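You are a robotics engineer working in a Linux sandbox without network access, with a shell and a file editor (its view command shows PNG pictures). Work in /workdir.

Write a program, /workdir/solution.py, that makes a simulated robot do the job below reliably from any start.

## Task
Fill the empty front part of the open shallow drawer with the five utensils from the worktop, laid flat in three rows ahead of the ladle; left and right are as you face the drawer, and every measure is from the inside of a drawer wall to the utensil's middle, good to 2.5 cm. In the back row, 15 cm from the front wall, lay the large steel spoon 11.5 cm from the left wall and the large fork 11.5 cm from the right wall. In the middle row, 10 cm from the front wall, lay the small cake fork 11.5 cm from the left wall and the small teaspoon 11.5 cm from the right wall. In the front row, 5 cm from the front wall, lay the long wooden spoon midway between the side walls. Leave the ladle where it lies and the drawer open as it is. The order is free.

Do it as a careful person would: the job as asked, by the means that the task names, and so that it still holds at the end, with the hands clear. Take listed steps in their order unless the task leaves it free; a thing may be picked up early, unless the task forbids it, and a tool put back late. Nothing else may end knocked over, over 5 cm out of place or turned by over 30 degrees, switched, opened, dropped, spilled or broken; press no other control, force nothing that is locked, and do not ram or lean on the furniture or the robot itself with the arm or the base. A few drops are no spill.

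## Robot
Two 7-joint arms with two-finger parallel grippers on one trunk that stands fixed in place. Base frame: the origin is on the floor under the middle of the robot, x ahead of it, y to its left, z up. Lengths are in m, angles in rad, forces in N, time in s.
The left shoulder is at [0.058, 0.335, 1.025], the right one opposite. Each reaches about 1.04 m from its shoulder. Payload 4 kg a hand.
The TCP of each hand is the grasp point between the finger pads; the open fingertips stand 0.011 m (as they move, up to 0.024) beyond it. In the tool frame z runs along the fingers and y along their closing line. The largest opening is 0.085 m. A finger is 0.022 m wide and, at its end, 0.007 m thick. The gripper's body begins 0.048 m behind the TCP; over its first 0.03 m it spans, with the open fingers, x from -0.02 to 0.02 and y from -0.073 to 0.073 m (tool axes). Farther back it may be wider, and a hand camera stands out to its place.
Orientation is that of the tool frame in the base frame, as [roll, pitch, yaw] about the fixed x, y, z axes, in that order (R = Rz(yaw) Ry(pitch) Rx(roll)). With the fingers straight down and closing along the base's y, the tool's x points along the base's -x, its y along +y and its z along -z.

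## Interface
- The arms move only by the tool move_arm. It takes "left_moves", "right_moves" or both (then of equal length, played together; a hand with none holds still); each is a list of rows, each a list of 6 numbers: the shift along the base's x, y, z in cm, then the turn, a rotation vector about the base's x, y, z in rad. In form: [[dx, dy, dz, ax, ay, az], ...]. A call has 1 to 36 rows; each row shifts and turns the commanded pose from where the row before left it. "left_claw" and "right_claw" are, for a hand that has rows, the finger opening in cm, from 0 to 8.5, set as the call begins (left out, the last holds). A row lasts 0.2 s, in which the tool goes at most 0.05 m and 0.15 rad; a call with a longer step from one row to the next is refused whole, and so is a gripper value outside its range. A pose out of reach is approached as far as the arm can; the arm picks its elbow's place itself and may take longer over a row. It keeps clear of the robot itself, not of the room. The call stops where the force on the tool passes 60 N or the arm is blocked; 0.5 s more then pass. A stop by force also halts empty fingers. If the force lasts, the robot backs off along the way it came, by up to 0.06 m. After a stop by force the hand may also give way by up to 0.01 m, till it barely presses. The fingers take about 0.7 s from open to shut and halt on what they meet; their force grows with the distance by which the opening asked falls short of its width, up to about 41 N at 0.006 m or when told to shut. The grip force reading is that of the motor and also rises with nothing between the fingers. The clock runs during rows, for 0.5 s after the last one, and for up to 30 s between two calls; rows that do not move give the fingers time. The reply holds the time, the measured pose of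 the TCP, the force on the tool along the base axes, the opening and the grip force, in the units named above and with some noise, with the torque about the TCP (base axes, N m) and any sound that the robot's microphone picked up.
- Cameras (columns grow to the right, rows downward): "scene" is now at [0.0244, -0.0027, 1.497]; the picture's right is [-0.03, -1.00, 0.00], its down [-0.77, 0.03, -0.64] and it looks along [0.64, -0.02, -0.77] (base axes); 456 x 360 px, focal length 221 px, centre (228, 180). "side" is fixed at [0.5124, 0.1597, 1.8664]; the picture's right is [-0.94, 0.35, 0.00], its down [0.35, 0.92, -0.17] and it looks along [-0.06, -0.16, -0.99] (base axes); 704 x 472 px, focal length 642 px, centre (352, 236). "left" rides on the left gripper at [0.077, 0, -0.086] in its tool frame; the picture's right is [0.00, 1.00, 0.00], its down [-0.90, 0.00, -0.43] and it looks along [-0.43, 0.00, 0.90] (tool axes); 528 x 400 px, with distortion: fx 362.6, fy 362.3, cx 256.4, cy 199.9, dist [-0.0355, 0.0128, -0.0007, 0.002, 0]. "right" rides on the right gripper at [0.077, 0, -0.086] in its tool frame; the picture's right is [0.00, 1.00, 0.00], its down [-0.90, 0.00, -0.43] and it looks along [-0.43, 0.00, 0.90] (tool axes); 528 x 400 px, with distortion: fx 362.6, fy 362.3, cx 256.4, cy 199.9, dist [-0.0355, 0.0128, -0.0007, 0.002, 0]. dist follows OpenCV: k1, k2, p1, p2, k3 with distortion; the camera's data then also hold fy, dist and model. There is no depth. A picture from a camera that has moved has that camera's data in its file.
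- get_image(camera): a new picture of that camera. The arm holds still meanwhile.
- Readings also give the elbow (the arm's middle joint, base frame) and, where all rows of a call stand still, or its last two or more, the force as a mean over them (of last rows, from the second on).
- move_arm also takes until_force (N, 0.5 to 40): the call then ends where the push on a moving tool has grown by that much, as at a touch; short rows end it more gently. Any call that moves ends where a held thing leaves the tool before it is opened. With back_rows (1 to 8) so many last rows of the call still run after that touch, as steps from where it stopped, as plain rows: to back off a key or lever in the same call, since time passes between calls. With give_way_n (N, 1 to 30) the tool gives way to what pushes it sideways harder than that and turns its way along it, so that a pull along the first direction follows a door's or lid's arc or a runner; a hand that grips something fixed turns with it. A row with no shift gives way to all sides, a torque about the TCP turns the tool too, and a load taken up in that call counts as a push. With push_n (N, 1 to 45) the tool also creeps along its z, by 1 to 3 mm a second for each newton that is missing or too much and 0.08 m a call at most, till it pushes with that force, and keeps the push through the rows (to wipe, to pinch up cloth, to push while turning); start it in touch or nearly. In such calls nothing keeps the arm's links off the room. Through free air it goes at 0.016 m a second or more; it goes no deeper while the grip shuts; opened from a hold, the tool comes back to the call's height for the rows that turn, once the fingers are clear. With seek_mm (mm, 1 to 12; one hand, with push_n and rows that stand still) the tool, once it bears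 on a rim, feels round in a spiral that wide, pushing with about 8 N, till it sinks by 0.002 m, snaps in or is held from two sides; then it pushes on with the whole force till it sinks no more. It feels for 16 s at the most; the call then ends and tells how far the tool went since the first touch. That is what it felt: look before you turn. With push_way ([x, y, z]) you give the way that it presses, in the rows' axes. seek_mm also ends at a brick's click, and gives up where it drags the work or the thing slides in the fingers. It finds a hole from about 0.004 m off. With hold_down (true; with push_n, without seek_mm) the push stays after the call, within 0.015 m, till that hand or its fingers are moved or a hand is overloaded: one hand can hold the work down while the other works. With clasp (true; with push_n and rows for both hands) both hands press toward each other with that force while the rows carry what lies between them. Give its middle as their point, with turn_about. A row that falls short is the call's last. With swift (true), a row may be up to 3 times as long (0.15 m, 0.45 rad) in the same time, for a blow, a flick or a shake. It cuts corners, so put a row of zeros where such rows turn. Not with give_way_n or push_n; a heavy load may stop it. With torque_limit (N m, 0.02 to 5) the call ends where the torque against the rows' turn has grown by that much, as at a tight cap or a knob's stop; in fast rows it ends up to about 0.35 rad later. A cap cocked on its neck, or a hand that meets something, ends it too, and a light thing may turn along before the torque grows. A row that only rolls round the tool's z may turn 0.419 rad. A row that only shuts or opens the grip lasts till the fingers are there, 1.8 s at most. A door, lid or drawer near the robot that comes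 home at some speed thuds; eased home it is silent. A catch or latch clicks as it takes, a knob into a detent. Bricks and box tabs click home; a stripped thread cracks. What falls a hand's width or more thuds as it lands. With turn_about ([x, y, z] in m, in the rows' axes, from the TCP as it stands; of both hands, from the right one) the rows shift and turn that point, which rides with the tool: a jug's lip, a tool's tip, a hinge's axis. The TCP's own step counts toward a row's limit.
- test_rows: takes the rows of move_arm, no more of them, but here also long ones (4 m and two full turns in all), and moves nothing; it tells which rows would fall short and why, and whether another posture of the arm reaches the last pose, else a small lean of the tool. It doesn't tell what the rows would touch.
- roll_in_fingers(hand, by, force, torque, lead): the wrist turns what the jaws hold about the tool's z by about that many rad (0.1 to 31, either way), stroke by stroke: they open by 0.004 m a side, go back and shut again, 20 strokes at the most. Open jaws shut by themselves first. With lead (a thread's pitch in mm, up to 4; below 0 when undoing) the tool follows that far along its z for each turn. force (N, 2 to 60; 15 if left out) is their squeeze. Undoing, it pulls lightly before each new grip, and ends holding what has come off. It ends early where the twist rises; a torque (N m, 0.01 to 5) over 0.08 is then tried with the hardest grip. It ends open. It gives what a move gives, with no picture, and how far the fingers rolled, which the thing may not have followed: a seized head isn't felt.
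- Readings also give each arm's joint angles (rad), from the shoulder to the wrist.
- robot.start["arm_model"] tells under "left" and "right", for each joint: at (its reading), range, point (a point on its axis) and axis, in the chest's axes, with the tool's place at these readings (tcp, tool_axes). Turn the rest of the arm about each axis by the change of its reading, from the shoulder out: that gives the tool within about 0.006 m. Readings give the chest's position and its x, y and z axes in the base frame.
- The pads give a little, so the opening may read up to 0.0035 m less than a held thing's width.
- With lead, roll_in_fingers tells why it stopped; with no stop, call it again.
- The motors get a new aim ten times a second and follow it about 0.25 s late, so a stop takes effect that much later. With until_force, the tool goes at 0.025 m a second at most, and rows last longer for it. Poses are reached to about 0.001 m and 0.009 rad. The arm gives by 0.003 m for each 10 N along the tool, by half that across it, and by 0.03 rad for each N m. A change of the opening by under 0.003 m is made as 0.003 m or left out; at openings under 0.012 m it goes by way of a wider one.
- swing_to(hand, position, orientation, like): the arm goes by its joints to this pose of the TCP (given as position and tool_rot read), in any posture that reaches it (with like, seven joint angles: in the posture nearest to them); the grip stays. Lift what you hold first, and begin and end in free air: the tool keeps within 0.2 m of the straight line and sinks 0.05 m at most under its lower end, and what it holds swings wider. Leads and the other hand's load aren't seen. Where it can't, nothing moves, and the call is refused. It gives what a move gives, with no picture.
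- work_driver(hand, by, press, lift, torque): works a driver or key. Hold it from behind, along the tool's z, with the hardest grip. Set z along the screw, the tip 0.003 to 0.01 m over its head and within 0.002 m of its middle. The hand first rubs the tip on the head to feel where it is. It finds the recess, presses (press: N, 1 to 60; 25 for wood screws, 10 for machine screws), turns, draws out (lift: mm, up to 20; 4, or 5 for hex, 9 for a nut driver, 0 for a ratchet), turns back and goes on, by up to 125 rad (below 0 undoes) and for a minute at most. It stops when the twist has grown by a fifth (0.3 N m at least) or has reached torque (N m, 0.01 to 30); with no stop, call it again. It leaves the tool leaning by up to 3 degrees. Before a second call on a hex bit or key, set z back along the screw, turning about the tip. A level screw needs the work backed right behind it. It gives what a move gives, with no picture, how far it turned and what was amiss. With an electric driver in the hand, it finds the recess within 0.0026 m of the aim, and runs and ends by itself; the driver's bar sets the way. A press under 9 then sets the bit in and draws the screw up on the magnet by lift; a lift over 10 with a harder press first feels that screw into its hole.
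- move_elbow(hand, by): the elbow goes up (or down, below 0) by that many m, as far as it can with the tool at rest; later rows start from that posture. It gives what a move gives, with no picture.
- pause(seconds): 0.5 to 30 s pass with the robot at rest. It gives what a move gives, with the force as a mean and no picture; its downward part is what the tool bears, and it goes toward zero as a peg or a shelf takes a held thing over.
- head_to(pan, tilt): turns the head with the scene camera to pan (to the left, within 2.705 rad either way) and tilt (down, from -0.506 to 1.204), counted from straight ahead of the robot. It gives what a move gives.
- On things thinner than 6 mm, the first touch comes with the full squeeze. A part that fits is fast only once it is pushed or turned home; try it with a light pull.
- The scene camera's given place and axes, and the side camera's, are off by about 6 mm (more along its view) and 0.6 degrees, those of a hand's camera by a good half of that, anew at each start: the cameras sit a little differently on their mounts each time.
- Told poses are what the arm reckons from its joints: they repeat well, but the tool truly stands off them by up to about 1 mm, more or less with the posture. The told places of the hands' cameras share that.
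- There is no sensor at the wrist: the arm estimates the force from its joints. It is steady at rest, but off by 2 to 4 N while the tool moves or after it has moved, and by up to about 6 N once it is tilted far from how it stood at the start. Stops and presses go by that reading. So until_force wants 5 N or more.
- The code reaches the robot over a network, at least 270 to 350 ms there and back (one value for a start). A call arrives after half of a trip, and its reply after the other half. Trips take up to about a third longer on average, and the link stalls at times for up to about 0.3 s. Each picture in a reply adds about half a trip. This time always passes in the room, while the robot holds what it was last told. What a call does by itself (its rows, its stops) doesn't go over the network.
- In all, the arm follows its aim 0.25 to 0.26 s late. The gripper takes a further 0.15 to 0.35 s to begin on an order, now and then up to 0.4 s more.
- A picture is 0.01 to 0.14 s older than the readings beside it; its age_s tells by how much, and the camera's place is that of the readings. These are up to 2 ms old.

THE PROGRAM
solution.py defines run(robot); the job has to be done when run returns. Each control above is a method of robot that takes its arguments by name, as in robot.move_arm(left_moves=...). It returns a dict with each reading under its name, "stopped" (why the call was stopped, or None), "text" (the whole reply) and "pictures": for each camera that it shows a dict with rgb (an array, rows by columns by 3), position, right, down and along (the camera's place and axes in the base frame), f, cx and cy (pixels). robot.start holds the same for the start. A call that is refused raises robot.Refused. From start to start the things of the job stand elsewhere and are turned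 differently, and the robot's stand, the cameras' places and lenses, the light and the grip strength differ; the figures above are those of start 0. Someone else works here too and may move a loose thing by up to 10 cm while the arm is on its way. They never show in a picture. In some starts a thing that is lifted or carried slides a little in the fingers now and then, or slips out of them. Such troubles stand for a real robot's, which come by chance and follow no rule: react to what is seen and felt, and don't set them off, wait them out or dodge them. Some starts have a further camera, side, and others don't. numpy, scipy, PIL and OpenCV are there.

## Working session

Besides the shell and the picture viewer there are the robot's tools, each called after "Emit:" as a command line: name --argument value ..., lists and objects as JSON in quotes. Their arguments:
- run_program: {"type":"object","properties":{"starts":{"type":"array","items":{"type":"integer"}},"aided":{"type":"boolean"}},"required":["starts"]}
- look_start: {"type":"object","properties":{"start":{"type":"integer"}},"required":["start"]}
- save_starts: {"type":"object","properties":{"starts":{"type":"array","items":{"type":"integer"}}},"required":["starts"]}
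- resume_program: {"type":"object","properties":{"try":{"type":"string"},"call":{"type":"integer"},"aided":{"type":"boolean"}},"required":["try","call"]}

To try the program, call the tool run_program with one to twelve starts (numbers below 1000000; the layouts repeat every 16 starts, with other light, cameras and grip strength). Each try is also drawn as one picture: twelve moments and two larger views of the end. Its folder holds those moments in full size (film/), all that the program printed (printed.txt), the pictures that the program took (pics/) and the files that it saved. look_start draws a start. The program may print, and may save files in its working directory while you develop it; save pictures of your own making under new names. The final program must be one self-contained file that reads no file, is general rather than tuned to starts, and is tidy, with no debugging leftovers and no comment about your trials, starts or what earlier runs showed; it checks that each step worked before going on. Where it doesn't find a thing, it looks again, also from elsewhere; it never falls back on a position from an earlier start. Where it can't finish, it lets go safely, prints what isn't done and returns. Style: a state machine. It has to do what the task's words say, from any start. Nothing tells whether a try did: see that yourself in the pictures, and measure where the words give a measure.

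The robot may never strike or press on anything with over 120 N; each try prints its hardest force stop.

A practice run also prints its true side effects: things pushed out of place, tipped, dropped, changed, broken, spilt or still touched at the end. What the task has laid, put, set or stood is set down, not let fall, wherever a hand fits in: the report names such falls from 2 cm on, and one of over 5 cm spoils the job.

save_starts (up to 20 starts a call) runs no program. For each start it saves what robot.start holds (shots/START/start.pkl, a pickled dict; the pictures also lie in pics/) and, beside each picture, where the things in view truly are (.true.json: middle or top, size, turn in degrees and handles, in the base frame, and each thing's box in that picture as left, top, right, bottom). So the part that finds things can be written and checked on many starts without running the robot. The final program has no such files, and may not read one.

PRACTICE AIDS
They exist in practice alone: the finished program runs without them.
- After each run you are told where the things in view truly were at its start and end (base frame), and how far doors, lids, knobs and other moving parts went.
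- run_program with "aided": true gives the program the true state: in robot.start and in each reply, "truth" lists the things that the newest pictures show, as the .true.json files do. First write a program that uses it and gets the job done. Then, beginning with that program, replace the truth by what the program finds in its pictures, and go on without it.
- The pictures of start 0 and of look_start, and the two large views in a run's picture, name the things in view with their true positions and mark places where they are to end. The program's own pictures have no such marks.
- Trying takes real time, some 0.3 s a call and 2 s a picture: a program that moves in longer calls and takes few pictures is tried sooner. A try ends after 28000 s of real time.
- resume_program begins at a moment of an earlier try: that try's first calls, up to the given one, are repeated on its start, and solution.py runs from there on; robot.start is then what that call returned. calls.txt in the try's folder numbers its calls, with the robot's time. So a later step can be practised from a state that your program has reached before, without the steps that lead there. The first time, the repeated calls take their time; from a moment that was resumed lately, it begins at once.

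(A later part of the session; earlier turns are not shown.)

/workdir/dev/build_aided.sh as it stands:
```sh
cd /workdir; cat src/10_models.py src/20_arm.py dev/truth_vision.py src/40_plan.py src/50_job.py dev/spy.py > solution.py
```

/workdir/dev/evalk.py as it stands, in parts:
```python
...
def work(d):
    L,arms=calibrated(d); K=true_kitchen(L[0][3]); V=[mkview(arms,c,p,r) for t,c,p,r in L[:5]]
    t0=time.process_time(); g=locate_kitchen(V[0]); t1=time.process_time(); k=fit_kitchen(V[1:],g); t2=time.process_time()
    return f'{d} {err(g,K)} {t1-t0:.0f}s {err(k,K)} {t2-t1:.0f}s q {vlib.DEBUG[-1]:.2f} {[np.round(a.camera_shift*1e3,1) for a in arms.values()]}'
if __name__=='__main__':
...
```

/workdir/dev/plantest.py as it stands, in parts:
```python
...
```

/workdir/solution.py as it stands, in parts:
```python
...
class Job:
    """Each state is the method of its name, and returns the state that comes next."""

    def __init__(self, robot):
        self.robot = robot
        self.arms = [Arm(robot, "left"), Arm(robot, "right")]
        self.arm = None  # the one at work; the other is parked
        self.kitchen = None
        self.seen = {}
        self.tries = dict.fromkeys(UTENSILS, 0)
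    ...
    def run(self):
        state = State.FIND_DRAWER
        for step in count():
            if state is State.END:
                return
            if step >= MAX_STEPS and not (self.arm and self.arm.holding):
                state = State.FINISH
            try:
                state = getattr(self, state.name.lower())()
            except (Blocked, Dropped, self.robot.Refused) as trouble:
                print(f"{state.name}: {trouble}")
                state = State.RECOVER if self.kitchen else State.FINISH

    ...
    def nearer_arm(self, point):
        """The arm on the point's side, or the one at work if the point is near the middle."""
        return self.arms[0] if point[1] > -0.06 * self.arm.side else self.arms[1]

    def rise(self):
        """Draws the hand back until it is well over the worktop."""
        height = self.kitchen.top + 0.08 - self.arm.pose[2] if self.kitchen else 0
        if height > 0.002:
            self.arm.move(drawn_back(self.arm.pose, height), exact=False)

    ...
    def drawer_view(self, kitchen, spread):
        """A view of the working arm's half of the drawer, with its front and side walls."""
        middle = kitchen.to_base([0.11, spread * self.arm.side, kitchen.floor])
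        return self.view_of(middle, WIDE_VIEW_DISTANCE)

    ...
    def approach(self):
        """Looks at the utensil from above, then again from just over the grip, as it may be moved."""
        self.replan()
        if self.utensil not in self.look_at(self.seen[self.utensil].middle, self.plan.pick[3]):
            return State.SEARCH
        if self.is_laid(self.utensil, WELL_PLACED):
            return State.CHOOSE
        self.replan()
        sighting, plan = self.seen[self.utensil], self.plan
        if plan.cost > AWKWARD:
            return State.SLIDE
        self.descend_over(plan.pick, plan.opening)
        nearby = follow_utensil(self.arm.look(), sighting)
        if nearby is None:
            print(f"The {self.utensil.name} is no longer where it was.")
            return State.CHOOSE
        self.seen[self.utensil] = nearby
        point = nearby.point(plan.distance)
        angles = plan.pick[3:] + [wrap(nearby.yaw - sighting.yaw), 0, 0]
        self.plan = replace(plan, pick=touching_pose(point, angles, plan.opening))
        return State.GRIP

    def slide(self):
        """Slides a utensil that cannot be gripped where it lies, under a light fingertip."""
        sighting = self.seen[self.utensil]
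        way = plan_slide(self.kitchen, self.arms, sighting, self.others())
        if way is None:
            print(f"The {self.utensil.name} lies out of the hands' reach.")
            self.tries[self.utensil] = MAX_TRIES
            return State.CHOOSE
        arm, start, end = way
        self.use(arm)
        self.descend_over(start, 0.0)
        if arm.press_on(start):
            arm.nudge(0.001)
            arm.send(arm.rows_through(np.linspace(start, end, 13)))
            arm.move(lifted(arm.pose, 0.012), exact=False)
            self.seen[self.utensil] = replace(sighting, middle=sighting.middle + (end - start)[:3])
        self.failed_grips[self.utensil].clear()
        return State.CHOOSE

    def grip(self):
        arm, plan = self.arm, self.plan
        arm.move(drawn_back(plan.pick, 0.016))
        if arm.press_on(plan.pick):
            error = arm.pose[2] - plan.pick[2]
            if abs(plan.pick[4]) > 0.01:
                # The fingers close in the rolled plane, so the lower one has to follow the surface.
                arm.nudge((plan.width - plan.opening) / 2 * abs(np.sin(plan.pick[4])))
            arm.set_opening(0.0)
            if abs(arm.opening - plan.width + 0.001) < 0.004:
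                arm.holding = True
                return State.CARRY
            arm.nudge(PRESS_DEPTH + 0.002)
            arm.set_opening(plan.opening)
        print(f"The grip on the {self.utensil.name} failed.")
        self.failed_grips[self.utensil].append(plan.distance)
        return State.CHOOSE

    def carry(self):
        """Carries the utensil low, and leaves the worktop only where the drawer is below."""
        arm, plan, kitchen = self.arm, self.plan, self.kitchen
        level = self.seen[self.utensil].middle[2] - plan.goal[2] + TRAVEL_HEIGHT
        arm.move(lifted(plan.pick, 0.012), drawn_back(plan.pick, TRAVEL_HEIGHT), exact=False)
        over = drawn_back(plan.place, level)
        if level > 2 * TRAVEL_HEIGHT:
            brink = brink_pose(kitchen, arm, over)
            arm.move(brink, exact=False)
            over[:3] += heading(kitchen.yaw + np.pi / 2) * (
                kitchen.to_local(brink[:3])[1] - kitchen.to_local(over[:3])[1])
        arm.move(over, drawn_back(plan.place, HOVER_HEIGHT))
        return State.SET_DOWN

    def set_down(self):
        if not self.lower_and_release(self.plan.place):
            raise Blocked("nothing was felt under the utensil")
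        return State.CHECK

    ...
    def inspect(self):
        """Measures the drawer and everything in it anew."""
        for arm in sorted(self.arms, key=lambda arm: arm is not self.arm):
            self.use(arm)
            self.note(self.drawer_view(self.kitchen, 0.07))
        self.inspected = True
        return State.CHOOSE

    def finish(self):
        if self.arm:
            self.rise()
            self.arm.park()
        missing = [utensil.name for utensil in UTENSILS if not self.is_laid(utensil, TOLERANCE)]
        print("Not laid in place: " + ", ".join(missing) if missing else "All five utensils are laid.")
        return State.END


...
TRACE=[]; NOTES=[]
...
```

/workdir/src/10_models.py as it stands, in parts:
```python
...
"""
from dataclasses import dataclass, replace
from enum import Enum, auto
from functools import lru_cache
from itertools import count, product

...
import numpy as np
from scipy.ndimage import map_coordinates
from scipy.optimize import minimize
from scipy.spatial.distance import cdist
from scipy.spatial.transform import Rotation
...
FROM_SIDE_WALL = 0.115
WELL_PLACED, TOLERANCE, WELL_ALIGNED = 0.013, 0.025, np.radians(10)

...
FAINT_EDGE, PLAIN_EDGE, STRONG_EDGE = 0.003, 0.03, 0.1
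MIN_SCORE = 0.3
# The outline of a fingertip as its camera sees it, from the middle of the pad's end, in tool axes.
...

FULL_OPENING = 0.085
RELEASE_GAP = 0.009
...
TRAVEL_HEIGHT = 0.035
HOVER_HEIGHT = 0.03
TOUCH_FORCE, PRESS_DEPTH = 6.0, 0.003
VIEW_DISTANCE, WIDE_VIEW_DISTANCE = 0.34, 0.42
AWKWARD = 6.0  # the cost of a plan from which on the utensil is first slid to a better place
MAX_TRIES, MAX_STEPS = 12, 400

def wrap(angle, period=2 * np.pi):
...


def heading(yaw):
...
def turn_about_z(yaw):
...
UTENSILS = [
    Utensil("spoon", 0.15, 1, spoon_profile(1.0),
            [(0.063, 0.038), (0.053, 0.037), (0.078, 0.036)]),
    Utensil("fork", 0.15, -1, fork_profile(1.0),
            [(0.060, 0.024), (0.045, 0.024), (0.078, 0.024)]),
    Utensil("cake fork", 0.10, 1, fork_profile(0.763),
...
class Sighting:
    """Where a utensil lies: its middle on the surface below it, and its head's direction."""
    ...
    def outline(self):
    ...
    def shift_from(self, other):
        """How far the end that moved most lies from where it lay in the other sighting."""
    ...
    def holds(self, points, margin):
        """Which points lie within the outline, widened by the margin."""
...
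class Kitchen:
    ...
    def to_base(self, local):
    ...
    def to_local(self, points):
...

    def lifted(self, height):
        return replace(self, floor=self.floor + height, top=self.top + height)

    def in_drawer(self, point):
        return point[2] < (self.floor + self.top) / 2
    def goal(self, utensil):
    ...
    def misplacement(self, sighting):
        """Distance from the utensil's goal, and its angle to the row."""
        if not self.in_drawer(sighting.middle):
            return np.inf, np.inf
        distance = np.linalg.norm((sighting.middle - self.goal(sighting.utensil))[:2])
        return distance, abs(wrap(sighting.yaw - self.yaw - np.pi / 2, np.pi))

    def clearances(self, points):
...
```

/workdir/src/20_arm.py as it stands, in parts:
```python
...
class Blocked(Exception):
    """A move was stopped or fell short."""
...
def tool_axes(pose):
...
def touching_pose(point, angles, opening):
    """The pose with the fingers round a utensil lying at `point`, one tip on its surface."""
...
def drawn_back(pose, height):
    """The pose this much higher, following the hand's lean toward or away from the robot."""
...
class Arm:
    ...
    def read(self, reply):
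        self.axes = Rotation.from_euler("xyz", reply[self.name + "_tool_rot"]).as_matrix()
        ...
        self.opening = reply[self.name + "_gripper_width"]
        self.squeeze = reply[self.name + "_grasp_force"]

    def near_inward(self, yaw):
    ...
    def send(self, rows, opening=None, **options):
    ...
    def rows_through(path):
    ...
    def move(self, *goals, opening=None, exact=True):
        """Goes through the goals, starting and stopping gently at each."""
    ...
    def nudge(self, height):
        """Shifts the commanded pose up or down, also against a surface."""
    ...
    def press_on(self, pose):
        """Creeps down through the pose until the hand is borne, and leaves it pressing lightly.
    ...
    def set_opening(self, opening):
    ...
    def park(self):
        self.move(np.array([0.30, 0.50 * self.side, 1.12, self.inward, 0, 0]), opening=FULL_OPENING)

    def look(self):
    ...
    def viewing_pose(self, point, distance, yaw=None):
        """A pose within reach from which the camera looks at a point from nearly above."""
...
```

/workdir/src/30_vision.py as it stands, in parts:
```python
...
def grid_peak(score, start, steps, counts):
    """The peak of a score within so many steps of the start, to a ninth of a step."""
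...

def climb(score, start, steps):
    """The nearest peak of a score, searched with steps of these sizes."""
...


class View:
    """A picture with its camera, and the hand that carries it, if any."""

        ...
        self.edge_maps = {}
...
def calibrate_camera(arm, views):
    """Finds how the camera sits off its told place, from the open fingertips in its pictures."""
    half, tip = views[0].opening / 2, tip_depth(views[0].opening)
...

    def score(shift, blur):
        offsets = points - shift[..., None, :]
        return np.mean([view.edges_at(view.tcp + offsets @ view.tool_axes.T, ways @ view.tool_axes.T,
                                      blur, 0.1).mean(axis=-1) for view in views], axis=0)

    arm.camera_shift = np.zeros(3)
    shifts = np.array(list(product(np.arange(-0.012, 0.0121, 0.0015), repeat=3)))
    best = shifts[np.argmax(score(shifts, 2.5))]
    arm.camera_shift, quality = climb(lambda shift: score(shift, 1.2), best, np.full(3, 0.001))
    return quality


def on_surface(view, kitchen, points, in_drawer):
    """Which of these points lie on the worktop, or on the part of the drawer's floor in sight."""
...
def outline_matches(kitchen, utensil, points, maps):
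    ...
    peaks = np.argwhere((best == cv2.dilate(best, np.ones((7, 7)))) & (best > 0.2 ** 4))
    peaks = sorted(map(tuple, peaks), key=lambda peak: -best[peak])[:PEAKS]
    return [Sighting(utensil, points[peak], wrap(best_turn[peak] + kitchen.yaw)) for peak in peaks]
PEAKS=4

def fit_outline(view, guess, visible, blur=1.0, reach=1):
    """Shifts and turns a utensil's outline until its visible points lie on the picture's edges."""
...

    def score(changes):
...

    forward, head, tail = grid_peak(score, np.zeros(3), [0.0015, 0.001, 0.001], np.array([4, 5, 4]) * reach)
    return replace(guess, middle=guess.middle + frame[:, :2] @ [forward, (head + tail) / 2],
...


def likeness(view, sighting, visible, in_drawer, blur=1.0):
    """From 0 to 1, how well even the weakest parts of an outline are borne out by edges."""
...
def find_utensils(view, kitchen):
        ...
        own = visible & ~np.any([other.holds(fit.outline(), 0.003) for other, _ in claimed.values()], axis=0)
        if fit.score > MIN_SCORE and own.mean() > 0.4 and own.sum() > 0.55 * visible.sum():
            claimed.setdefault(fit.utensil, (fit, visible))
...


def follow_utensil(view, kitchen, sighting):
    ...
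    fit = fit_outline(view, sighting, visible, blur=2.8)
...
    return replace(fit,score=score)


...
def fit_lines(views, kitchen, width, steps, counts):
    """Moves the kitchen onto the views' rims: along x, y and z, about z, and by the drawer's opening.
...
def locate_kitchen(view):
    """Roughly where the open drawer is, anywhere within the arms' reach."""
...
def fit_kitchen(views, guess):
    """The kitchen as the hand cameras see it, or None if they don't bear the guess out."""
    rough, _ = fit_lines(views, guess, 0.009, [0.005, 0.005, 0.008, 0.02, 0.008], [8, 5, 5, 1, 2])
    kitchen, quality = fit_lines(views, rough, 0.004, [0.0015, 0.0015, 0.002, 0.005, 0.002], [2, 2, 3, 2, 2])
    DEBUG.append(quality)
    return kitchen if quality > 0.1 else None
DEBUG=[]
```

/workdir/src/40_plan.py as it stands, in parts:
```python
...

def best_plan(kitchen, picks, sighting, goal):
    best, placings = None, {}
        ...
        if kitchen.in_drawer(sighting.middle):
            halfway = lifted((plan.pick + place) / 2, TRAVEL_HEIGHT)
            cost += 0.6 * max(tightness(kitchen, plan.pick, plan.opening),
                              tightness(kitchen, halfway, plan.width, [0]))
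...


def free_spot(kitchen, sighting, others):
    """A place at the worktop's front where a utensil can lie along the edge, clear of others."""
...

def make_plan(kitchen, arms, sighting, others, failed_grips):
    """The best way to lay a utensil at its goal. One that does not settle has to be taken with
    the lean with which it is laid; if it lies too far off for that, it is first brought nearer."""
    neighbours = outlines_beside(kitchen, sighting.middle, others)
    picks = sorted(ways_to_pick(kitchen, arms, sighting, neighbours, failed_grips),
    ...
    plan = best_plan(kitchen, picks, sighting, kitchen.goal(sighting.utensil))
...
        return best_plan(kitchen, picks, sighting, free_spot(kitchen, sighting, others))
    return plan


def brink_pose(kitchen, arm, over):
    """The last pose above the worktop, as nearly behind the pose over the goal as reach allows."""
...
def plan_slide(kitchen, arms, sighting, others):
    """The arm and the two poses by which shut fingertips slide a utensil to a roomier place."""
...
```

```bash
cd /workdir && python3 - <<'EOF'
def sub(p,*pairs):
    s=open(p).read()
    for a,b in pairs:
        assert a in s,(p,a)
        s=s.replace(a,b)
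    open(p,'w').write(s)
sub('src/10_models.py',
 ("from dataclasses","from contextlib import suppress\nfrom dataclasses"),
 ("from itertools import count, product","from itertools import product"),
 ("from scipy.ndimage import map_coordinates\nfrom scipy.optimize import minimize\n",""),
 ("WELL_PLACED, TOLERANCE, WELL_ALIGNED = 0.013, 0.025, np.radians(10)","WELL_PLACED, TOLERANCE = 0.012, 0.022"),
 ("MIN_SCORE = 0.3","DOUBTFUL_SCORE, SURE_SCORE = 0.3, 0.45"),
 ("FULL_OPENING = 0.085","PARK_JOINTS = [-0.5, 0.0, 0.1, 1.7, 0.0, 1.5, 2.2]  # far from all the joints' limits\nFULL_OPENING = 0.085"),
 ("MAX_TRIES, MAX_STEPS = 12, 400","MAX_TRIES, MAX_TROUBLES, MAX_STEPS = 16, 5, 600"),
 ('''    def lifted(self, height):
        return replace(self, floor=self.floor + height, top=self.top + height)

''',''),
 ('''        """Distance from the utensil's goal, and its angle to the row."""
        if not self.in_drawer(sighting.middle):
            return np.inf, np.inf
        distance = np.linalg.norm((sighting.middle - self.goal(sighting.utensil))[:2])
        return distance, abs(wrap(sighting.yaw - self.yaw - np.pi / 2, np.pi))
''','''        """How far the utensil's middle is from its goal, or one of its ends from its row."""
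        if not self.in_drawer(sighting.middle):
            return np.inf
        u, v, _ = (sighting.middle - self.goal(sighting.utensil)) @ turn_about_z(self.yaw)
        skew = sighting.utensil.length / 2 * abs(np.cos(sighting.yaw - self.yaw))
        return max(np.hypot(u, v), abs(u) + skew)

    def in_the_way(self, sighting, utensil):
        """Whether the sighted utensil lies where another, or the fingers round it, are to go."""
        room = Sighting(utensil, self.goal(utensil), self.yaw + np.pi / 2)
        turned = replace(room, yaw=room.yaw + np.pi)
        return self.in_drawer(sighting.middle) and any(
            place.holds(sighting.outline(), 0.014).any() for place in (room, turned))
'''))
sub('src/20_arm.py',
 ('''        self.squeeze = reply[self.name + "_grasp_force"]
''','''        self.joints = np.array(reply[self.name + "_joint angles"])
'''),
 ('''        self.move(np.array([0.30, 0.50 * self.side, 1.12, self.inward, 0, 0]), opening=FULL_OPENING)
''','''        """Goes aside, and there unwinds the joints if they are far from their easy posture."""
        pose = np.array([0.30, 0.50 * self.side, 1.12, self.inward, 0, 0])
        self.move(pose, opening=FULL_OPENING, exact=False)
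        if np.abs(self.joints - PARK_JOINTS).max() > 1.2:
            orientation = Rotation.from_matrix(tool_axes(pose)).as_euler("xyz")
            with suppress(self.robot.Refused):
                self.read(self.robot.swing_to(hand=self.name, position=pose[:3].tolist(),
                                              orientation=orientation.tolist(), like=PARK_JOINTS))
'''))
sub('src/40_plan.py',
 ('''def best_plan(kitchen''','''def exit_pose(kitchen, goal, place):
    """The pose in the drawer's middle from which a utensil is lifted out, to be laid on the worktop."""
    return place + np.r_[kitchen.to_base([0.12, 0, kitchen.floor]) - goal, 0, 0, 0]


def best_plan(kitchen'''),
 ('''            halfway = lifted((plan.pick + place) / 2, TRAVEL_HEIGHT)
''','''            last = place if kitchen.in_drawer(goal) else exit_pose(kitchen, goal, place)
            halfway = lifted((plan.pick + last) / 2, TRAVEL_HEIGHT)
'''),
 ('''def make_plan(kitchen, arms, sighting, others, failed_grips):
    """The best way to lay a utensil at its goal. One that does not settle has to be taken with
    the lean with which it is laid; if it lies too far off for that, it is first brought nearer."""
''','''def make_plan(kitchen, arms, sighting, others, failed_grips, goal_is_free):
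    """The best way to lay a utensil at its goal or, for the time being, at the worktop's front.

    It goes there if its goal is taken. The wooden spoon also goes there if it cannot be
    gripped with the lean that the drawer's front wall demands of the hand that lays it.
    """
'''),
 ('''    if plan.cost > AWKWARD and not (sighting.utensil.steel or kitchen.in_drawer(sighting.middle)):
        return best_plan(kitchen, picks, sighting, free_spot(kitchen, sighting, others))
    return plan
''','''    if goal_is_free and (plan.cost <= AWKWARD or sighting.utensil.steel):
        return plan
    return best_plan(kitchen, picks, sighting, free_spot(kitchen, sighting, others))
'''))
s=open('src/30_vision.py').read()
a=s.index('def climb'); b=s.index('class View'); s=s[:a]+s[b:]
open('src/30_vision.py','w').write(s)
sub('src/30_vision.py',
 ('''    def score(shift, blur):
        offsets = points - shift[..., None, :]
''','''    def score(shifts, blur):
        offsets = points - shifts[:, None]
'''),
 ("blur, 0.1).mean","blur, STRONG_EDGE).mean"),
 ('''    shifts = np.array(list(product(np.arange(-0.012, 0.0121, 0.0015), repeat=3)))
    best = shifts[np.argmax(score(shifts, 2.5))]
    arm.camera_shift, quality = climb(lambda shift: score(shift, 1.2), best, np.full(3, 0.001))
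    return quality
''','''    rough = grid_peak(lambda shifts: score(shifts, 2.5), np.zeros(3), 0.0015, [8, 8, 9])
    arm.camera_shift = grid_peak(lambda shifts: score(shifts, 1.2), rough, 0.0005, [3, 3, 3])
'''),
 ("[:PEAKS]","[:4]"),("PEAKS=4\n","\n"),("DEBUG=[]\n",""),
 ("    DEBUG.append(quality)\n    return kitchen if quality > 0.1 else None\n",'''    return kitchen if quality > SURE_SCORE else None


def refit_drawer(views, kitchen):
    """The kitchen with the drawer as far out as it is now."""
    fit, quality = fit_lines(views, kitchen, 0.005, [0.003, 0, 0, 0, 0.003], [12, 0, 0, 0, 12])
    return fit if quality > SURE_SCORE else kitchen
'''),
 ("[8, 5, 5, 1, 2]","[8, 5, 7, 1, 2]"),
 ("fit.score > MIN_SCORE","fit.score > DOUBTFUL_SCORE"),
 ('''    score=likeness(view, fit, on_surface(view, kitchen, fit.outline(), in_drawer), in_drawer, blur=2.8)
    return replace(fit,score=score)
''','''    score = likeness(view, fit, on_surface(view, kitchen, fit.outline(), in_drawer), in_drawer, blur=2.8)
    return fit if score > min(0.75 * sighting.score, SURE_SCORE) else None
'''),
 ("def fit_outline(view, guess, visible, blur=1.0, reach=1):","def fit_outline(view, guess, visible, blur=1.0):"),
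 ("np.array([4, 5, 4]) * reach","[4, 5, 4]"))
EOF
cat > src/50_job.py <<'EOF'
# ---------------------------------------------------------------- the job


class State(Enum):
    FIND_DRAWER = auto()
    SURVEY = auto()
    CHOOSE = auto()
    APPROACH = auto()
    SLIDE = auto()
    GRIP = auto()
    CARRY = auto()
    SET_DOWN = auto()
    CHECK = auto()
    SEARCH = auto()
    RECOVER = auto()
    INSPECT = auto()
    FINISH = auto()


class Job:
    """Each state is the method of its name, and returns the state that comes next."""

    def __init__(self, robot):
        self.robot = robot
        self.troubles = (Blocked, Dropped, robot.Refused)
        self.arms = [Arm(robot, "left"), Arm(robot, "right")]
        self.arm = None  # the one at work; the other is parked
        self.kitchen = None
        self.seen = {}
        self.fallen = set()  # these are to be set down by hand again, wherever they have landed
        self.tries = dict.fromkeys(UTENSILS, 0)
        self.failed_grips = {utensil: [] for utensil in UTENSILS}
        self.utensil = self.plan = None
        self.inspected = False

    def run(self):
        state, in_a_row = State.FIND_DRAWER, 0
        for _ in range(MAX_STEPS):
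            if state is State.FINISH or in_a_row >= MAX_TROUBLES:
                break
            try:
                state, in_a_row = getattr(self, state.name.lower())(), 0
            except self.troubles as trouble:
                print(f"{state.name}: {trouble}")
                state, in_a_row = State.RECOVER if self.kitchen else State.FIND_DRAWER, in_a_row + 1
                if isinstance(trouble, Dropped):
                    self.fallen.add(self.utensil)
        self.finish()

    # ------------------------------------------------------------ helpers

    def use(self, arm):
        if self.arm not in (None, arm):
            self.rise()
            self.arm.park()
        self.arm = arm

    def nearer_arm(self, point):
        """The arm on the point's side, or the one at work if the point is near the middle."""
        return self.arms[0] if point[1] > -0.06 * self.arm.side else self.arms[1]

    def rise(self):
        """Draws the hand back until it is well over the worktop."""
        height = self.kitchen.top + 0.08 - self.arm.pose[2] if self.kitchen else 0
        if height > 0.002:
            self.arm.move(drawn_back(self.arm.pose, height), exact=False)

    def view_of(self, point, distance, yaw=None):
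        self.rise()
        self.arm.move(self.arm.viewing_pose(point, distance, yaw), opening=FULL_OPENING, exact=False)
        return self.arm.look()

    def drawer_view(self, kitchen, spread):
        """A view of the working arm's half of the drawer, with its front and side walls."""
        middle = kitchen.to_base([0.11, spread * self.arm.side, kitchen.floor])
        return self.view_of(middle, WIDE_VIEW_DISTANCE)

    def note(self, view):
        """Notes the utensils that a view shows, and returns them; a doubtful sighting
        does not overrule a better one from elsewhere."""
        noted = []
        for new in find_utensils(view, self.kitchen):
            old = self.seen.get(new.utensil, new)
            if new.shift_from(old) < 0.03 or new.score > min(old.score, SURE_SCORE):
                self.seen[new.utensil] = new
                noted.append(new.utensil)
        return noted

    def look_at(self, point, yaw=None):
        return self.note(self.view_of(point, VIEW_DISTANCE, yaw))

    def sweep(self, places, wanted):
        """Looks at one place after the other until the wanted utensils have been seen for sure."""
        for place in places:
            if all(utensil in self.seen and self.seen[utensil].score > SURE_SCORE for utensil in wanted):
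                break
            self.use(self.nearer_arm(place))
            self.look_at(place)

    def measure_drawer(self, arms):
        views = []
        for arm in arms:
            self.use(arm)
            views.append(self.drawer_view(self.kitchen, 0.06))
        self.kitchen = refit_drawer(views, self.kitchen)
        for view in views:
            self.note(view)

    def others(self, utensil):
        return [other for other in self.seen.values() if other.utensil is not utensil]

    def is_laid(self, utensil, margin=None):
        """Whether the utensil has been set down at its goal; less is asked after many tries."""
        margin = margin or (WELL_PLACED if self.tries[utensil] < MAX_TRIES // 2 else TOLERANCE)
        return (utensil in self.seen and utensil not in self.fallen
                and self.kitchen.misplacement(self.seen[utensil]) <= margin)

    def is_open(self, utensil):
        return not self.is_laid(utensil) and self.tries[utensil] < MAX_TRIES

    def goal_is_free(self, utensil):
        return not any(self.is_open(other.utensil) and self.kitchen.in_the_way(other, utensil)
                       for other in self.others(utensil))

    def replan(self):
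        utensil = self.utensil
        self.plan = make_plan(self.kitchen, self.arms, self.seen[utensil], self.others(utensil),
                              self.failed_grips[utensil], self.goal_is_free(utensil))
        self.use(self.plan.arm)

    def descend_over(self, pose, opening):
        """Brings the hand from above the worktop's level to just over a pose."""
        over = drawn_back(pose, self.kitchen.top + 0.08 - pose[2])
        self.arm.move(over, drawn_back(pose, HOVER_HEIGHT), opening=opening)

    def lower_and_release(self, place):
        """Sets the held utensil down by touch, and lifts the fingers off it."""
        arm = self.arm
        if not arm.press_on(place):
            raise Blocked("nothing was felt under the utensil")
        arm.nudge(PRESS_DEPTH + 0.001)
        arm.holding = False
        self.fallen.discard(self.utensil)
        arm.set_opening(arm.opening + RELEASE_GAP)
        arm.move(lifted(arm.pose, 0.008), drawn_back(arm.pose, HOVER_HEIGHT), exact=False)

    # ------------------------------------------------------------ states

    def find_drawer(self):
        """Finds the drawer from the head, then measures it with both hands; else looks anew."""
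        for arm in self.arms:
            arm.park()
        self.arm = None
        for pan, tilt, spread in ((0.0, 0.95, 0.12), (0.25, 1.1, 0.17), (-0.25, 0.8, 0.07)):
            self.robot.head_to(pan=pan, tilt=tilt)
            guess = locate_kitchen(View(self.robot.get_image(camera="scene")["pictures"]["scene"]))
            views = []
            for arm in self.arms:
                self.use(arm)
                worktop = guess.to_base([guess.edge + 0.12, (spread + 0.04) * arm.side, guess.top])
                pair = [self.drawer_view(guess, spread), self.view_of(worktop, VIEW_DISTANCE)]
                calibrate_camera(arm, pair)
                views += pair
            self.kitchen = fit_kitchen(views, guess)
            if self.kitchen:
                for view in views:
                    self.note(view)
                return State.SURVEY
            self.arm.park()
        return State.FINISH

    def survey(self):
        self.sweep([self.kitchen.to_base([self.kitchen.edge + 0.14, v, self.kitchen.top])
                    for v in (-0.06, 0.06, 0.28, -0.28)], UTENSILS)
        return State.CHOOSE

    def choose(self):
        """Tidies the drawer before bringing more: first what has fallen, as it lies on top."""
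        def order(utensil):
            if utensil not in self.seen:
                return (2 if self.tries[utensil] > MAX_TRIES // 4 else -1,)
            if self.kitchen.in_drawer(self.seen[utensil].middle):
                return 0, utensil not in self.fallen, not self.goal_is_free(utensil)
            return (1,)

        open_jobs = list(filter(self.is_open, UTENSILS))
        if not open_jobs:
            return State.FINISH if self.inspected else State.INSPECT
        self.utensil, self.inspected = min(open_jobs, key=order), False
        self.tries[self.utensil] += 1
        return State.APPROACH if self.utensil in self.seen else State.SEARCH

    def approach(self):
        """Looks at the utensil from above, then again from just over the grip, as it may be moved."""
        self.replan()
        if self.utensil not in self.look_at(self.seen[self.utensil].middle, self.plan.pick[3]):
            return State.SEARCH
        if self.is_laid(self.utensil):
            return State.CHOOSE
        self.replan()
        sighting, plan = self.seen[self.utensil], self.plan
        if plan.cost > AWKWARD:
            return State.SLIDE
        self.descend_over(plan.pick, plan.opening)
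        nearby = follow_utensil(self.arm.look(), self.kitchen, sighting)
        if nearby is None:
            print(f"The {self.utensil.name} is not where it was seen.")
            self.failed_grips[self.utensil].append(plan.distance)
            return State.CHOOSE if sighting.score > SURE_SCORE else State.SEARCH
        self.seen[self.utensil] = nearby
        point = nearby.point(plan.distance)
        angles = plan.pick[3:] + [wrap(nearby.yaw - sighting.yaw), 0, 0]
        self.plan = replace(plan, pick=touching_pose(point, angles, plan.opening))
        return State.GRIP

    def slide(self):
        """Slides a utensil that cannot be gripped where it lies, under a light fingertip."""
        sighting = self.seen[self.utensil]
        way = plan_slide(self.kitchen, self.arms, sighting, self.others(self.utensil))
        if way is None:
            print(f"The {self.utensil.name} lies out of the hands' reach.")
            self.tries[self.utensil] = MAX_TRIES
            return State.CHOOSE
        arm, start, end = way
        self.use(arm)
        self.descend_over(start, 0.0)
        if arm.press_on(start):
            arm.nudge(0.001)
            arm.send(arm.rows_through(np.linspace(start, end, 13)))
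            arm.move(lifted(arm.pose, 0.012), exact=False)
            moved = sighting.middle + (end - start)[:3]
            self.seen[self.utensil] = replace(sighting, middle=moved, score=0.0)
        self.failed_grips[self.utensil].clear()
        return State.CHOOSE

    def grip(self):
        """Shuts the fingers on the surface; the opening tells whether they hold the utensil."""
        arm, plan = self.arm, self.plan
        arm.move(drawn_back(plan.pick, 0.016))
        if arm.press_on(plan.pick):
            if abs(plan.pick[4]) > 0.01:
                # The fingers close in the rolled plane, so the lower one has to follow the surface.
                arm.nudge((plan.width - plan.opening) / 2 * abs(np.sin(plan.pick[4])))
            arm.set_opening(0.0)
            if abs(arm.opening - plan.width + 0.001) < 0.004:
                arm.holding = True
                return State.CARRY
            arm.nudge(PRESS_DEPTH + 0.002)
            arm.set_opening(plan.opening)
        print(f"The grip on the {self.utensil.name} failed.")
        self.failed_grips[self.utensil].append(plan.distance)
        return State.CHOOSE

    def carry(self):
        """Carries the utensil low, and leaves the worktop only where the drawer is below."""
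        arm, plan, kitchen = self.arm, self.plan, self.kitchen
        descent = self.seen[self.utensil].middle[2] - plan.goal[2]
        arm.move(lifted(plan.pick, 0.012), drawn_back(plan.pick, TRAVEL_HEIGHT), exact=False)
        over = drawn_back(plan.place, TRAVEL_HEIGHT + max(descent, 0))
        if descent > TRAVEL_HEIGHT:
            brink = brink_pose(kitchen, arm, over)
            arm.move(brink, exact=False)
            over[:3] += heading(kitchen.yaw + np.pi / 2) * (
                kitchen.to_local(brink[:3])[1] - kitchen.to_local(over[:3])[1])
        elif descent < -TRAVEL_HEIGHT:
            inside = lifted(exit_pose(kitchen, plan.goal, plan.place), TRAVEL_HEIGHT)
            arm.move(inside, lifted(inside, -descent))
        arm.move(over, drawn_back(plan.place, HOVER_HEIGHT))
        return State.SET_DOWN

    def set_down(self):
        self.lower_and_release(self.plan.place)
        self.failed_grips[self.utensil].clear()
        return State.CHECK

    def check(self):
        del self.seen[self.utensil]
        self.look_at(self.plan.goal)
        return State.CHOOSE if self.utensil in self.seen else State.SEARCH

    def search(self):
        """Looks for a lost utensil in the drawer and on the worktop, nearest to its last place first."""
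        kitchen = self.kitchen
        last = self.seen.pop(self.utensil).middle if self.utensil in self.seen else self.arm.pose[:3]
        shift = 0.03 * (self.tries[self.utensil] % 3 - 1)
        places = [kitchen.to_base([0.11, v + shift, kitchen.floor]) for v in (-0.12, 0.0, 0.12)]
        places += [kitchen.to_base([kitchen.edge + u, v + shift, kitchen.top])
                   for u in (0.1, 0.2) for v in (-0.33, -0.2, -0.07, 0.07, 0.2, 0.33)]
        self.sweep(sorted(places, key=lambda place: np.linalg.norm((place - last)[:2])), [self.utensil])
        if self.utensil not in self.seen:
            self.tries[self.utensil] += MAX_TRIES // 4
        return State.CHOOSE

    def recover(self):
        """After a slip or a stop: puts back what is still held, and looks what has moved."""
        spot = self.arm.pose[:3]
        self.rise()
        if self.arm.holding:
            self.descend_over(self.plan.pick, None)
            self.lower_and_release(self.plan.pick)
            spot = self.plan.pick[:3]
        if self.utensil in self.seen:
            self.seen[self.utensil] = replace(self.seen[self.utensil], middle=spot, score=0.0)
        self.measure_drawer([self.arm])
        found = self.utensil in self.seen and self.seen[self.utensil].score > SURE_SCORE
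        return State.CHOOSE if found or self.utensil is None else State.SEARCH

    def inspect(self):
        """Measures the drawer and everything in it anew."""
        self.seen = {utensil: sighting for utensil, sighting in self.seen.items()
                     if not self.kitchen.in_drawer(sighting.middle)}
        self.measure_drawer(sorted(self.arms, key=lambda arm: arm is not self.arm))
        self.inspected = True
        return State.CHOOSE

    def finish(self):
        """Sets down what is still held, takes the hand away and tells how things stand."""
        if self.arm and self.arm.holding:
            with suppress(*self.troubles):
                self.lower_and_release(lifted(self.arm.pose, self.kitchen.floor + 0.02 - self.arm.pose[2]))
        if self.arm:
            with suppress(*self.troubles):
                self.rise()
                self.arm.park()
        missing = [utensil.name for utensil in UTENSILS if not self.is_laid(utensil, TOLERANCE)]
        print("Not laid in place: " + ", ".join(missing) if missing else "All five utensils are laid.")


def run(robot):
    Job(robot).run()
EOF
cat > dev/spy.py <<'EOF'


# ======== development wrapper
import pickle, time as _time
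LOG=[]; SPY=None; TRACE=[]; NOTES=[]
class Spy:
    def __init__(s,r): s.r=r; s.start=r.start; s.Refused=r.Refused; s.truth={}; s.now=[]; s.tag=''; s.t=0; s.last={k:v for k,v in r.start.items() if k not in('pictures','text','truth')}; s.note(r.start)
    def note(s,rep):
        if rep.get('truth') is not None: s.now=rep['truth']
        for t in rep.get('truth') or []: s.truth[t['name']]=t
    def keep(s,k,rep):
        s.t=rep['time']; s.last={k:v for k,v in rep.items() if k not in('pictures','text','truth')}
        if rep['stopped'] and 'as much as was asked' not in rep['stopped']: NOTES.append(f"   stop {rep['time']} {rep['stopped'][:90]}")
        TRACE.append((s.tag,k,s.last)); return rep
    def move_arm(s,**k): return s.keep(k,s.r.move_arm(**k))
    def swing_to(s,**k): NOTES.append('   swing '+k['hand']); return s.keep({k['hand']+'_moves':[]},s.r.swing_to(**k))
    def head_to(s,**k): return s.r.head_to(**k)
    def get_image(s,camera):
        rep=s.r.get_image(camera=camera); s.note(rep); s.t=rep['time']
        p=dict(rep['pictures'][camera]); p['png']=cv2.imencode('.png',p.pop('rgb'))[1]
        LOG.append((s.tag,camera,p,dict(s.last,truth=rep.get('truth'),known=dict(s.truth),kitchen=vars(JOB.kitchen) if JOB.kitchen else None)))
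        return rep
def _tell(s):
    t=SPY.truth.get(s.utensil.name); K=JOB.kitchen; u,v,_=K.to_local(s.middle)*1000
    e=''
    if t: c=np.array(t['centre']); e=f" e{s.shift_from(Sighting(s.utensil,np.r_[c[:2],s.middle[2]],np.radians(t['yaw'])))*1000:.0f}"+(f" t{t['tilt']}" if t['tilt'] else '')
    return f"{s.utensil.name[:4]}({u:.0f},{v:.0f},{np.degrees(s.yaw):.0f}) {s.score:.2f}{e}"
_find=find_utensils
def find_utensils(v,k):
    F=_find(v,k); NOTES.append(f'      pic {len(LOG)-1}: '+'; '.join(map(_tell,F))); return F
_follow=follow_utensil
def follow_utensil(v,k,s):
    f=_follow(v,k,s); NOTES.append(f'      near {len(LOG)-1}: '+(_tell(f) if f else 'None')); return f
def _wrap(name):
    f=getattr(Job,name)
    def g(self):
        SPY.tag=name+':'+(self.utensil.name if self.utensil else '')
        try: return f(self)
        finally:
            a,p=self.arm,self.plan; x=''
            if name=='grip': x=f' {a.name} s={p.distance} open={p.opening:.3f} w={a.opening:.4f} pick={np.degrees(p.pick[3:]).round()} place={np.degrees(p.place[3:]).round()} cost={p.cost:.1f} dz={(a.pose[2]-p.pick[2])*1000:.0f}'+('' if self.kitchen.in_drawer(p.goal) else ' STAGE')
            if name=='carry': x=f' w={a.opening:.4f}'
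            if name in('find_drawer','recover','inspect') and self.kitchen: x=' '+str(np.round(list(vars(self.kitchen).values()),4).tolist())
            if name!='choose': NOTES.append(f'{SPY.t:6.1f} {SPY.tag}'+x)
    setattr(Job,name,g)
for _s in State: _wrap(_s.name.lower())
def run(robot):
    global SPY,JOB
    SPY=Spy(robot); JOB=Job(SPY)
    try: JOB.run()
    finally:
        pickle.dump(LOG,open('log.pkl','wb')); pickle.dump(TRACE,open('trace.pkl','wb')); open('notes.txt','w').write('\n'.join(NOTES)+'\n')
EOF
cat > dev/build.sh <<'EOF'
cd /workdir
cat src/10_models.py src/20_arm.py src/30_vision.py src/40_plan.py src/50_job.py > solution.py
[ "$1" = spy ] && cat dev/spy.py >> solution.py
python3 -c "import solution"
EOF
sh dev/build.sh spy; cd dev; sed -i 's/ q {vlib.DEBUG\[-1\]:.2f}//' evalk.py;  OMP_NUM_THREADS=1 python3 evalk.py | cut -c1-150 | sed 's/array//g'; python3 plantest.py 2>&1 | tail -5
```

```text
011_start11 [ -9.1  -8.6  40.4   0.5 -13.8] 3s None 5s [([0., 0., 0.]), ([0., 0., 0.])]
013_start16 [ 1.4 -8.6  1.8  0.3 -1.6] 4s [-1.2 -1.4 -0.4  0.   2.6] 6s [([  1.8,  -0.7, -13.2]), ([-1.2,  0.6, -5.1])]
013_start18 [ 7.6 13.1 -1.6  0.  -2.7] 4s [ 0.9 -0.1  0.7 -0.4  1.9] 5s [([ 5. , -1.7, -5.6]), ([-3.8,  3.4,  2.8])]
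013_start19 [-13.6 -12.4   6.8   0.1  -1.6] 4s [-1.8 -3.6  1.9  0.4  1.9] 5s [([-3.5,  0.3, -3.2]), ([ 3.3, -0.3, -4.9])]
013_start21 [ 12.6  -3.6 -17.4  -0.6  -2.7] 3s [-2.2 -0.7 -0.1 -0.2  2.6] 3s [([ 3.2,  2.6, -2.7]), ([ 1.1,  0.4, -2.9])]
013_start22 [-1.3 -3.8 -1.8  0.5  3.9] 4s [-0.8  0.8  0.9 -0.2  2.4] 5s [([-2. ,  4.6,  1.1]), ([-0.1,  1.2,  2.6])]
013_start23 [ 7.6 -5.7  6.  -0.8 -2.7] 4s [-0.6  1.2 -0.2  0.3  2.4] 5s [([-1.4, -1.9,  0.6]), ([ 0.7, -2.4,  4.1])]
013_start24 [-4.7 -0.2  4.   0.1  3.9] 4s [-2.1 -1.   1.6 -0.3  1.9] 5s [([-4.7,  0.1,  0.3]), ([-1.7,  3.9,  8.7])]
013_start28 [10.3  1.1  0.8 -0.5  0.6] 4s [-1.1  0.8 -0.1 -0.2  2.8] 5s [([-4.2,  1.9,  2.8]), ([ 0.2, -0.8, -4.2])]
013_start29 [-2.4 -5.6 -2.6 -0.2 -1.6] 4s [-1.6  0.7  3.4 -0.1  1.1] 5s [([-1.6,  1.5,  0.6]), ([0.4, 2.9, 2.4])]
013_start30 [-11.3  -8.6  17.6  -1.   -6.1] 4s [-0.4 -1.3  1.8 -0.1  1.7] 5s [([ 1.4, -1.2, -3.1]), ([ 4.2, -1.2,  0.7])]
Traceback (most recent call last):
  File "/workdir/dev/plantest.py", line 12, in <module>
    p=make_plan(K,arms,seen[u],[o for k,o in seen.items() if k is not u],[])
TypeError: make_plan() missing 1 required positional argument: 'goal_is_free'
```

```bash
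cd /workdir; ls; wc -l src/*.py solution.py; cat dev/build.sh; cat dev/spy.py
```

```text
dev
pics
runs
shots
solution.py
src
start0
   226 src/10_models.py
   175 src/20_arm.py
   306 src/30_vision.py
   195 src/40_plan.py
   330 src/50_job.py
  1284 solution.py
  2516 total
cd /workdir
cat src/10_models.py src/20_arm.py src/30_vision.py src/40_plan.py src/50_job.py > solution.py
[ "$1" = spy ] && cat dev/spy.py >> solution.py
python3 -c "import solution"


# ======== development wrapper
import pickle, time as _time
LOG=[]; SPY=None; TRACE=[]; NOTES=[]
class Spy:
    def __init__(s,r): s.r=r; s.start=r.start; s.Refused=r.Refused; s.truth={}; s.now=[]; s.tag=''; s.t=0; s.last={k:v for k,v in r.start.items() if k not in('pictures','text','truth')}; s.note(r.start)
    def note(s,rep):
        if rep.get('truth') is not None: s.now=rep['truth']
        for t in rep.get('truth') or []: s.truth[t['name']]=t
    def keep(s,k,rep):
        s.t=rep['time']; s.last={k:v for k,v in rep.items() if k not in('pictures','text','truth')}
        if rep['stopped'] and 'as much as was asked' not in rep['stopped']: NOTES.append(f"   stop {rep['time']} {rep['stopped'][:90]}")
        TRACE.append((s.tag,k,s.last)); return rep
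    def move_arm(s,**k): return s.keep(k,s.r.move_arm(**k))
    def swing_to(s,**k): NOTES.append('   swing '+k['hand']); return s.keep({k['hand']+'_moves':[]},s.r.swing_to(**k))
    def head_to(s,**k): return s.r.head_to(**k)
    def get_image(s,camera):
        rep=s.r.get_image(camera=camera); s.note(rep); s.t=rep['time']
        p=dict(rep['pictures'][camera]); p['png']=cv2.imencode('.png',p.pop('rgb'))[1]
        LOG.append((s.tag,camera,p,dict(s.last,truth=rep.get('truth'),known=dict(s.truth),kitchen=vars(JOB.kitchen) if JOB.kitchen else None)))
        return rep
def _tell(s):
    t=SPY.truth.get(s.utensil.name); K=JOB.kitchen; u,v,_=K.to_local(s.middle)*1000
    e=''
    if t: c=np.array(t['centre']); e=f" e{s.shift_from(Sighting(s.utensil,np.r_[c[:2],s.middle[2]],np.radians(t['yaw'])))*1000:.0f}"+(f" t{t['tilt']}" if t['tilt'] else '')
    return f"{s.utensil.name[:4]}({u:.0f},{v:.0f},{np.degrees(s.yaw):.0f}) {s.score:.2f}{e}"
_find=find_utensils
def find_utensils(v,k):
    F=_find(v,k); NOTES.append(f'      pic {len(LOG)-1}: '+'; '.join(map(_tell,F))); return F
_follow=follow_utensil
def follow_utensil(v,k,s):
    f=_follow(v,k,s); NOTES.append(f'      near {len(LOG)-1}: '+(_tell(f) if f else 'None')); return f
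def _wrap(name):
    f=getattr(Job,name)
    def g(self):
        SPY.tag=name+':'+(self.utensil.name if self.utensil else '')
        try: return f(self)
        finally:
            a,p=self.arm,self.plan; x=''
            if name=='grip': x=f' {a.name} s={p.distance} open={p.opening:.3f} w={a.opening:.4f} pick={np.degrees(p.pick[3:]).round()} place={np.degrees(p.place[3:]).round()} cost={p.cost:.1f} dz={(a.pose[2]-p.pick[2])*1000:.0f}'+('' if self.kitchen.in_drawer(p.goal) else ' STAGE')
            if name=='carry': x=f' w={a.opening:.4f}'
            if name in('find_drawer','recover','inspect') and self.kitchen: x=' '+str(np.round(list(vars(self.kitchen).values()),4).tolist())
            if name!='choose': NOTES.append(f'{SPY.t:6.1f} {SPY.tag}'+x)
    setattr(Job,name,g)
for _s in State: _wrap(_s.name.lower())
def run(robot):
    global SPY,JOB
    SPY=Spy(robot); JOB=Job(SPY)
    try: JOB.run()
    finally:
        pickle.dump(LOG,open('log.pkl','wb')); pickle.dump(TRACE,open('trace.pkl','wb')); open('notes.txt','w').write('\n'.join(NOTES)+'\n')
```

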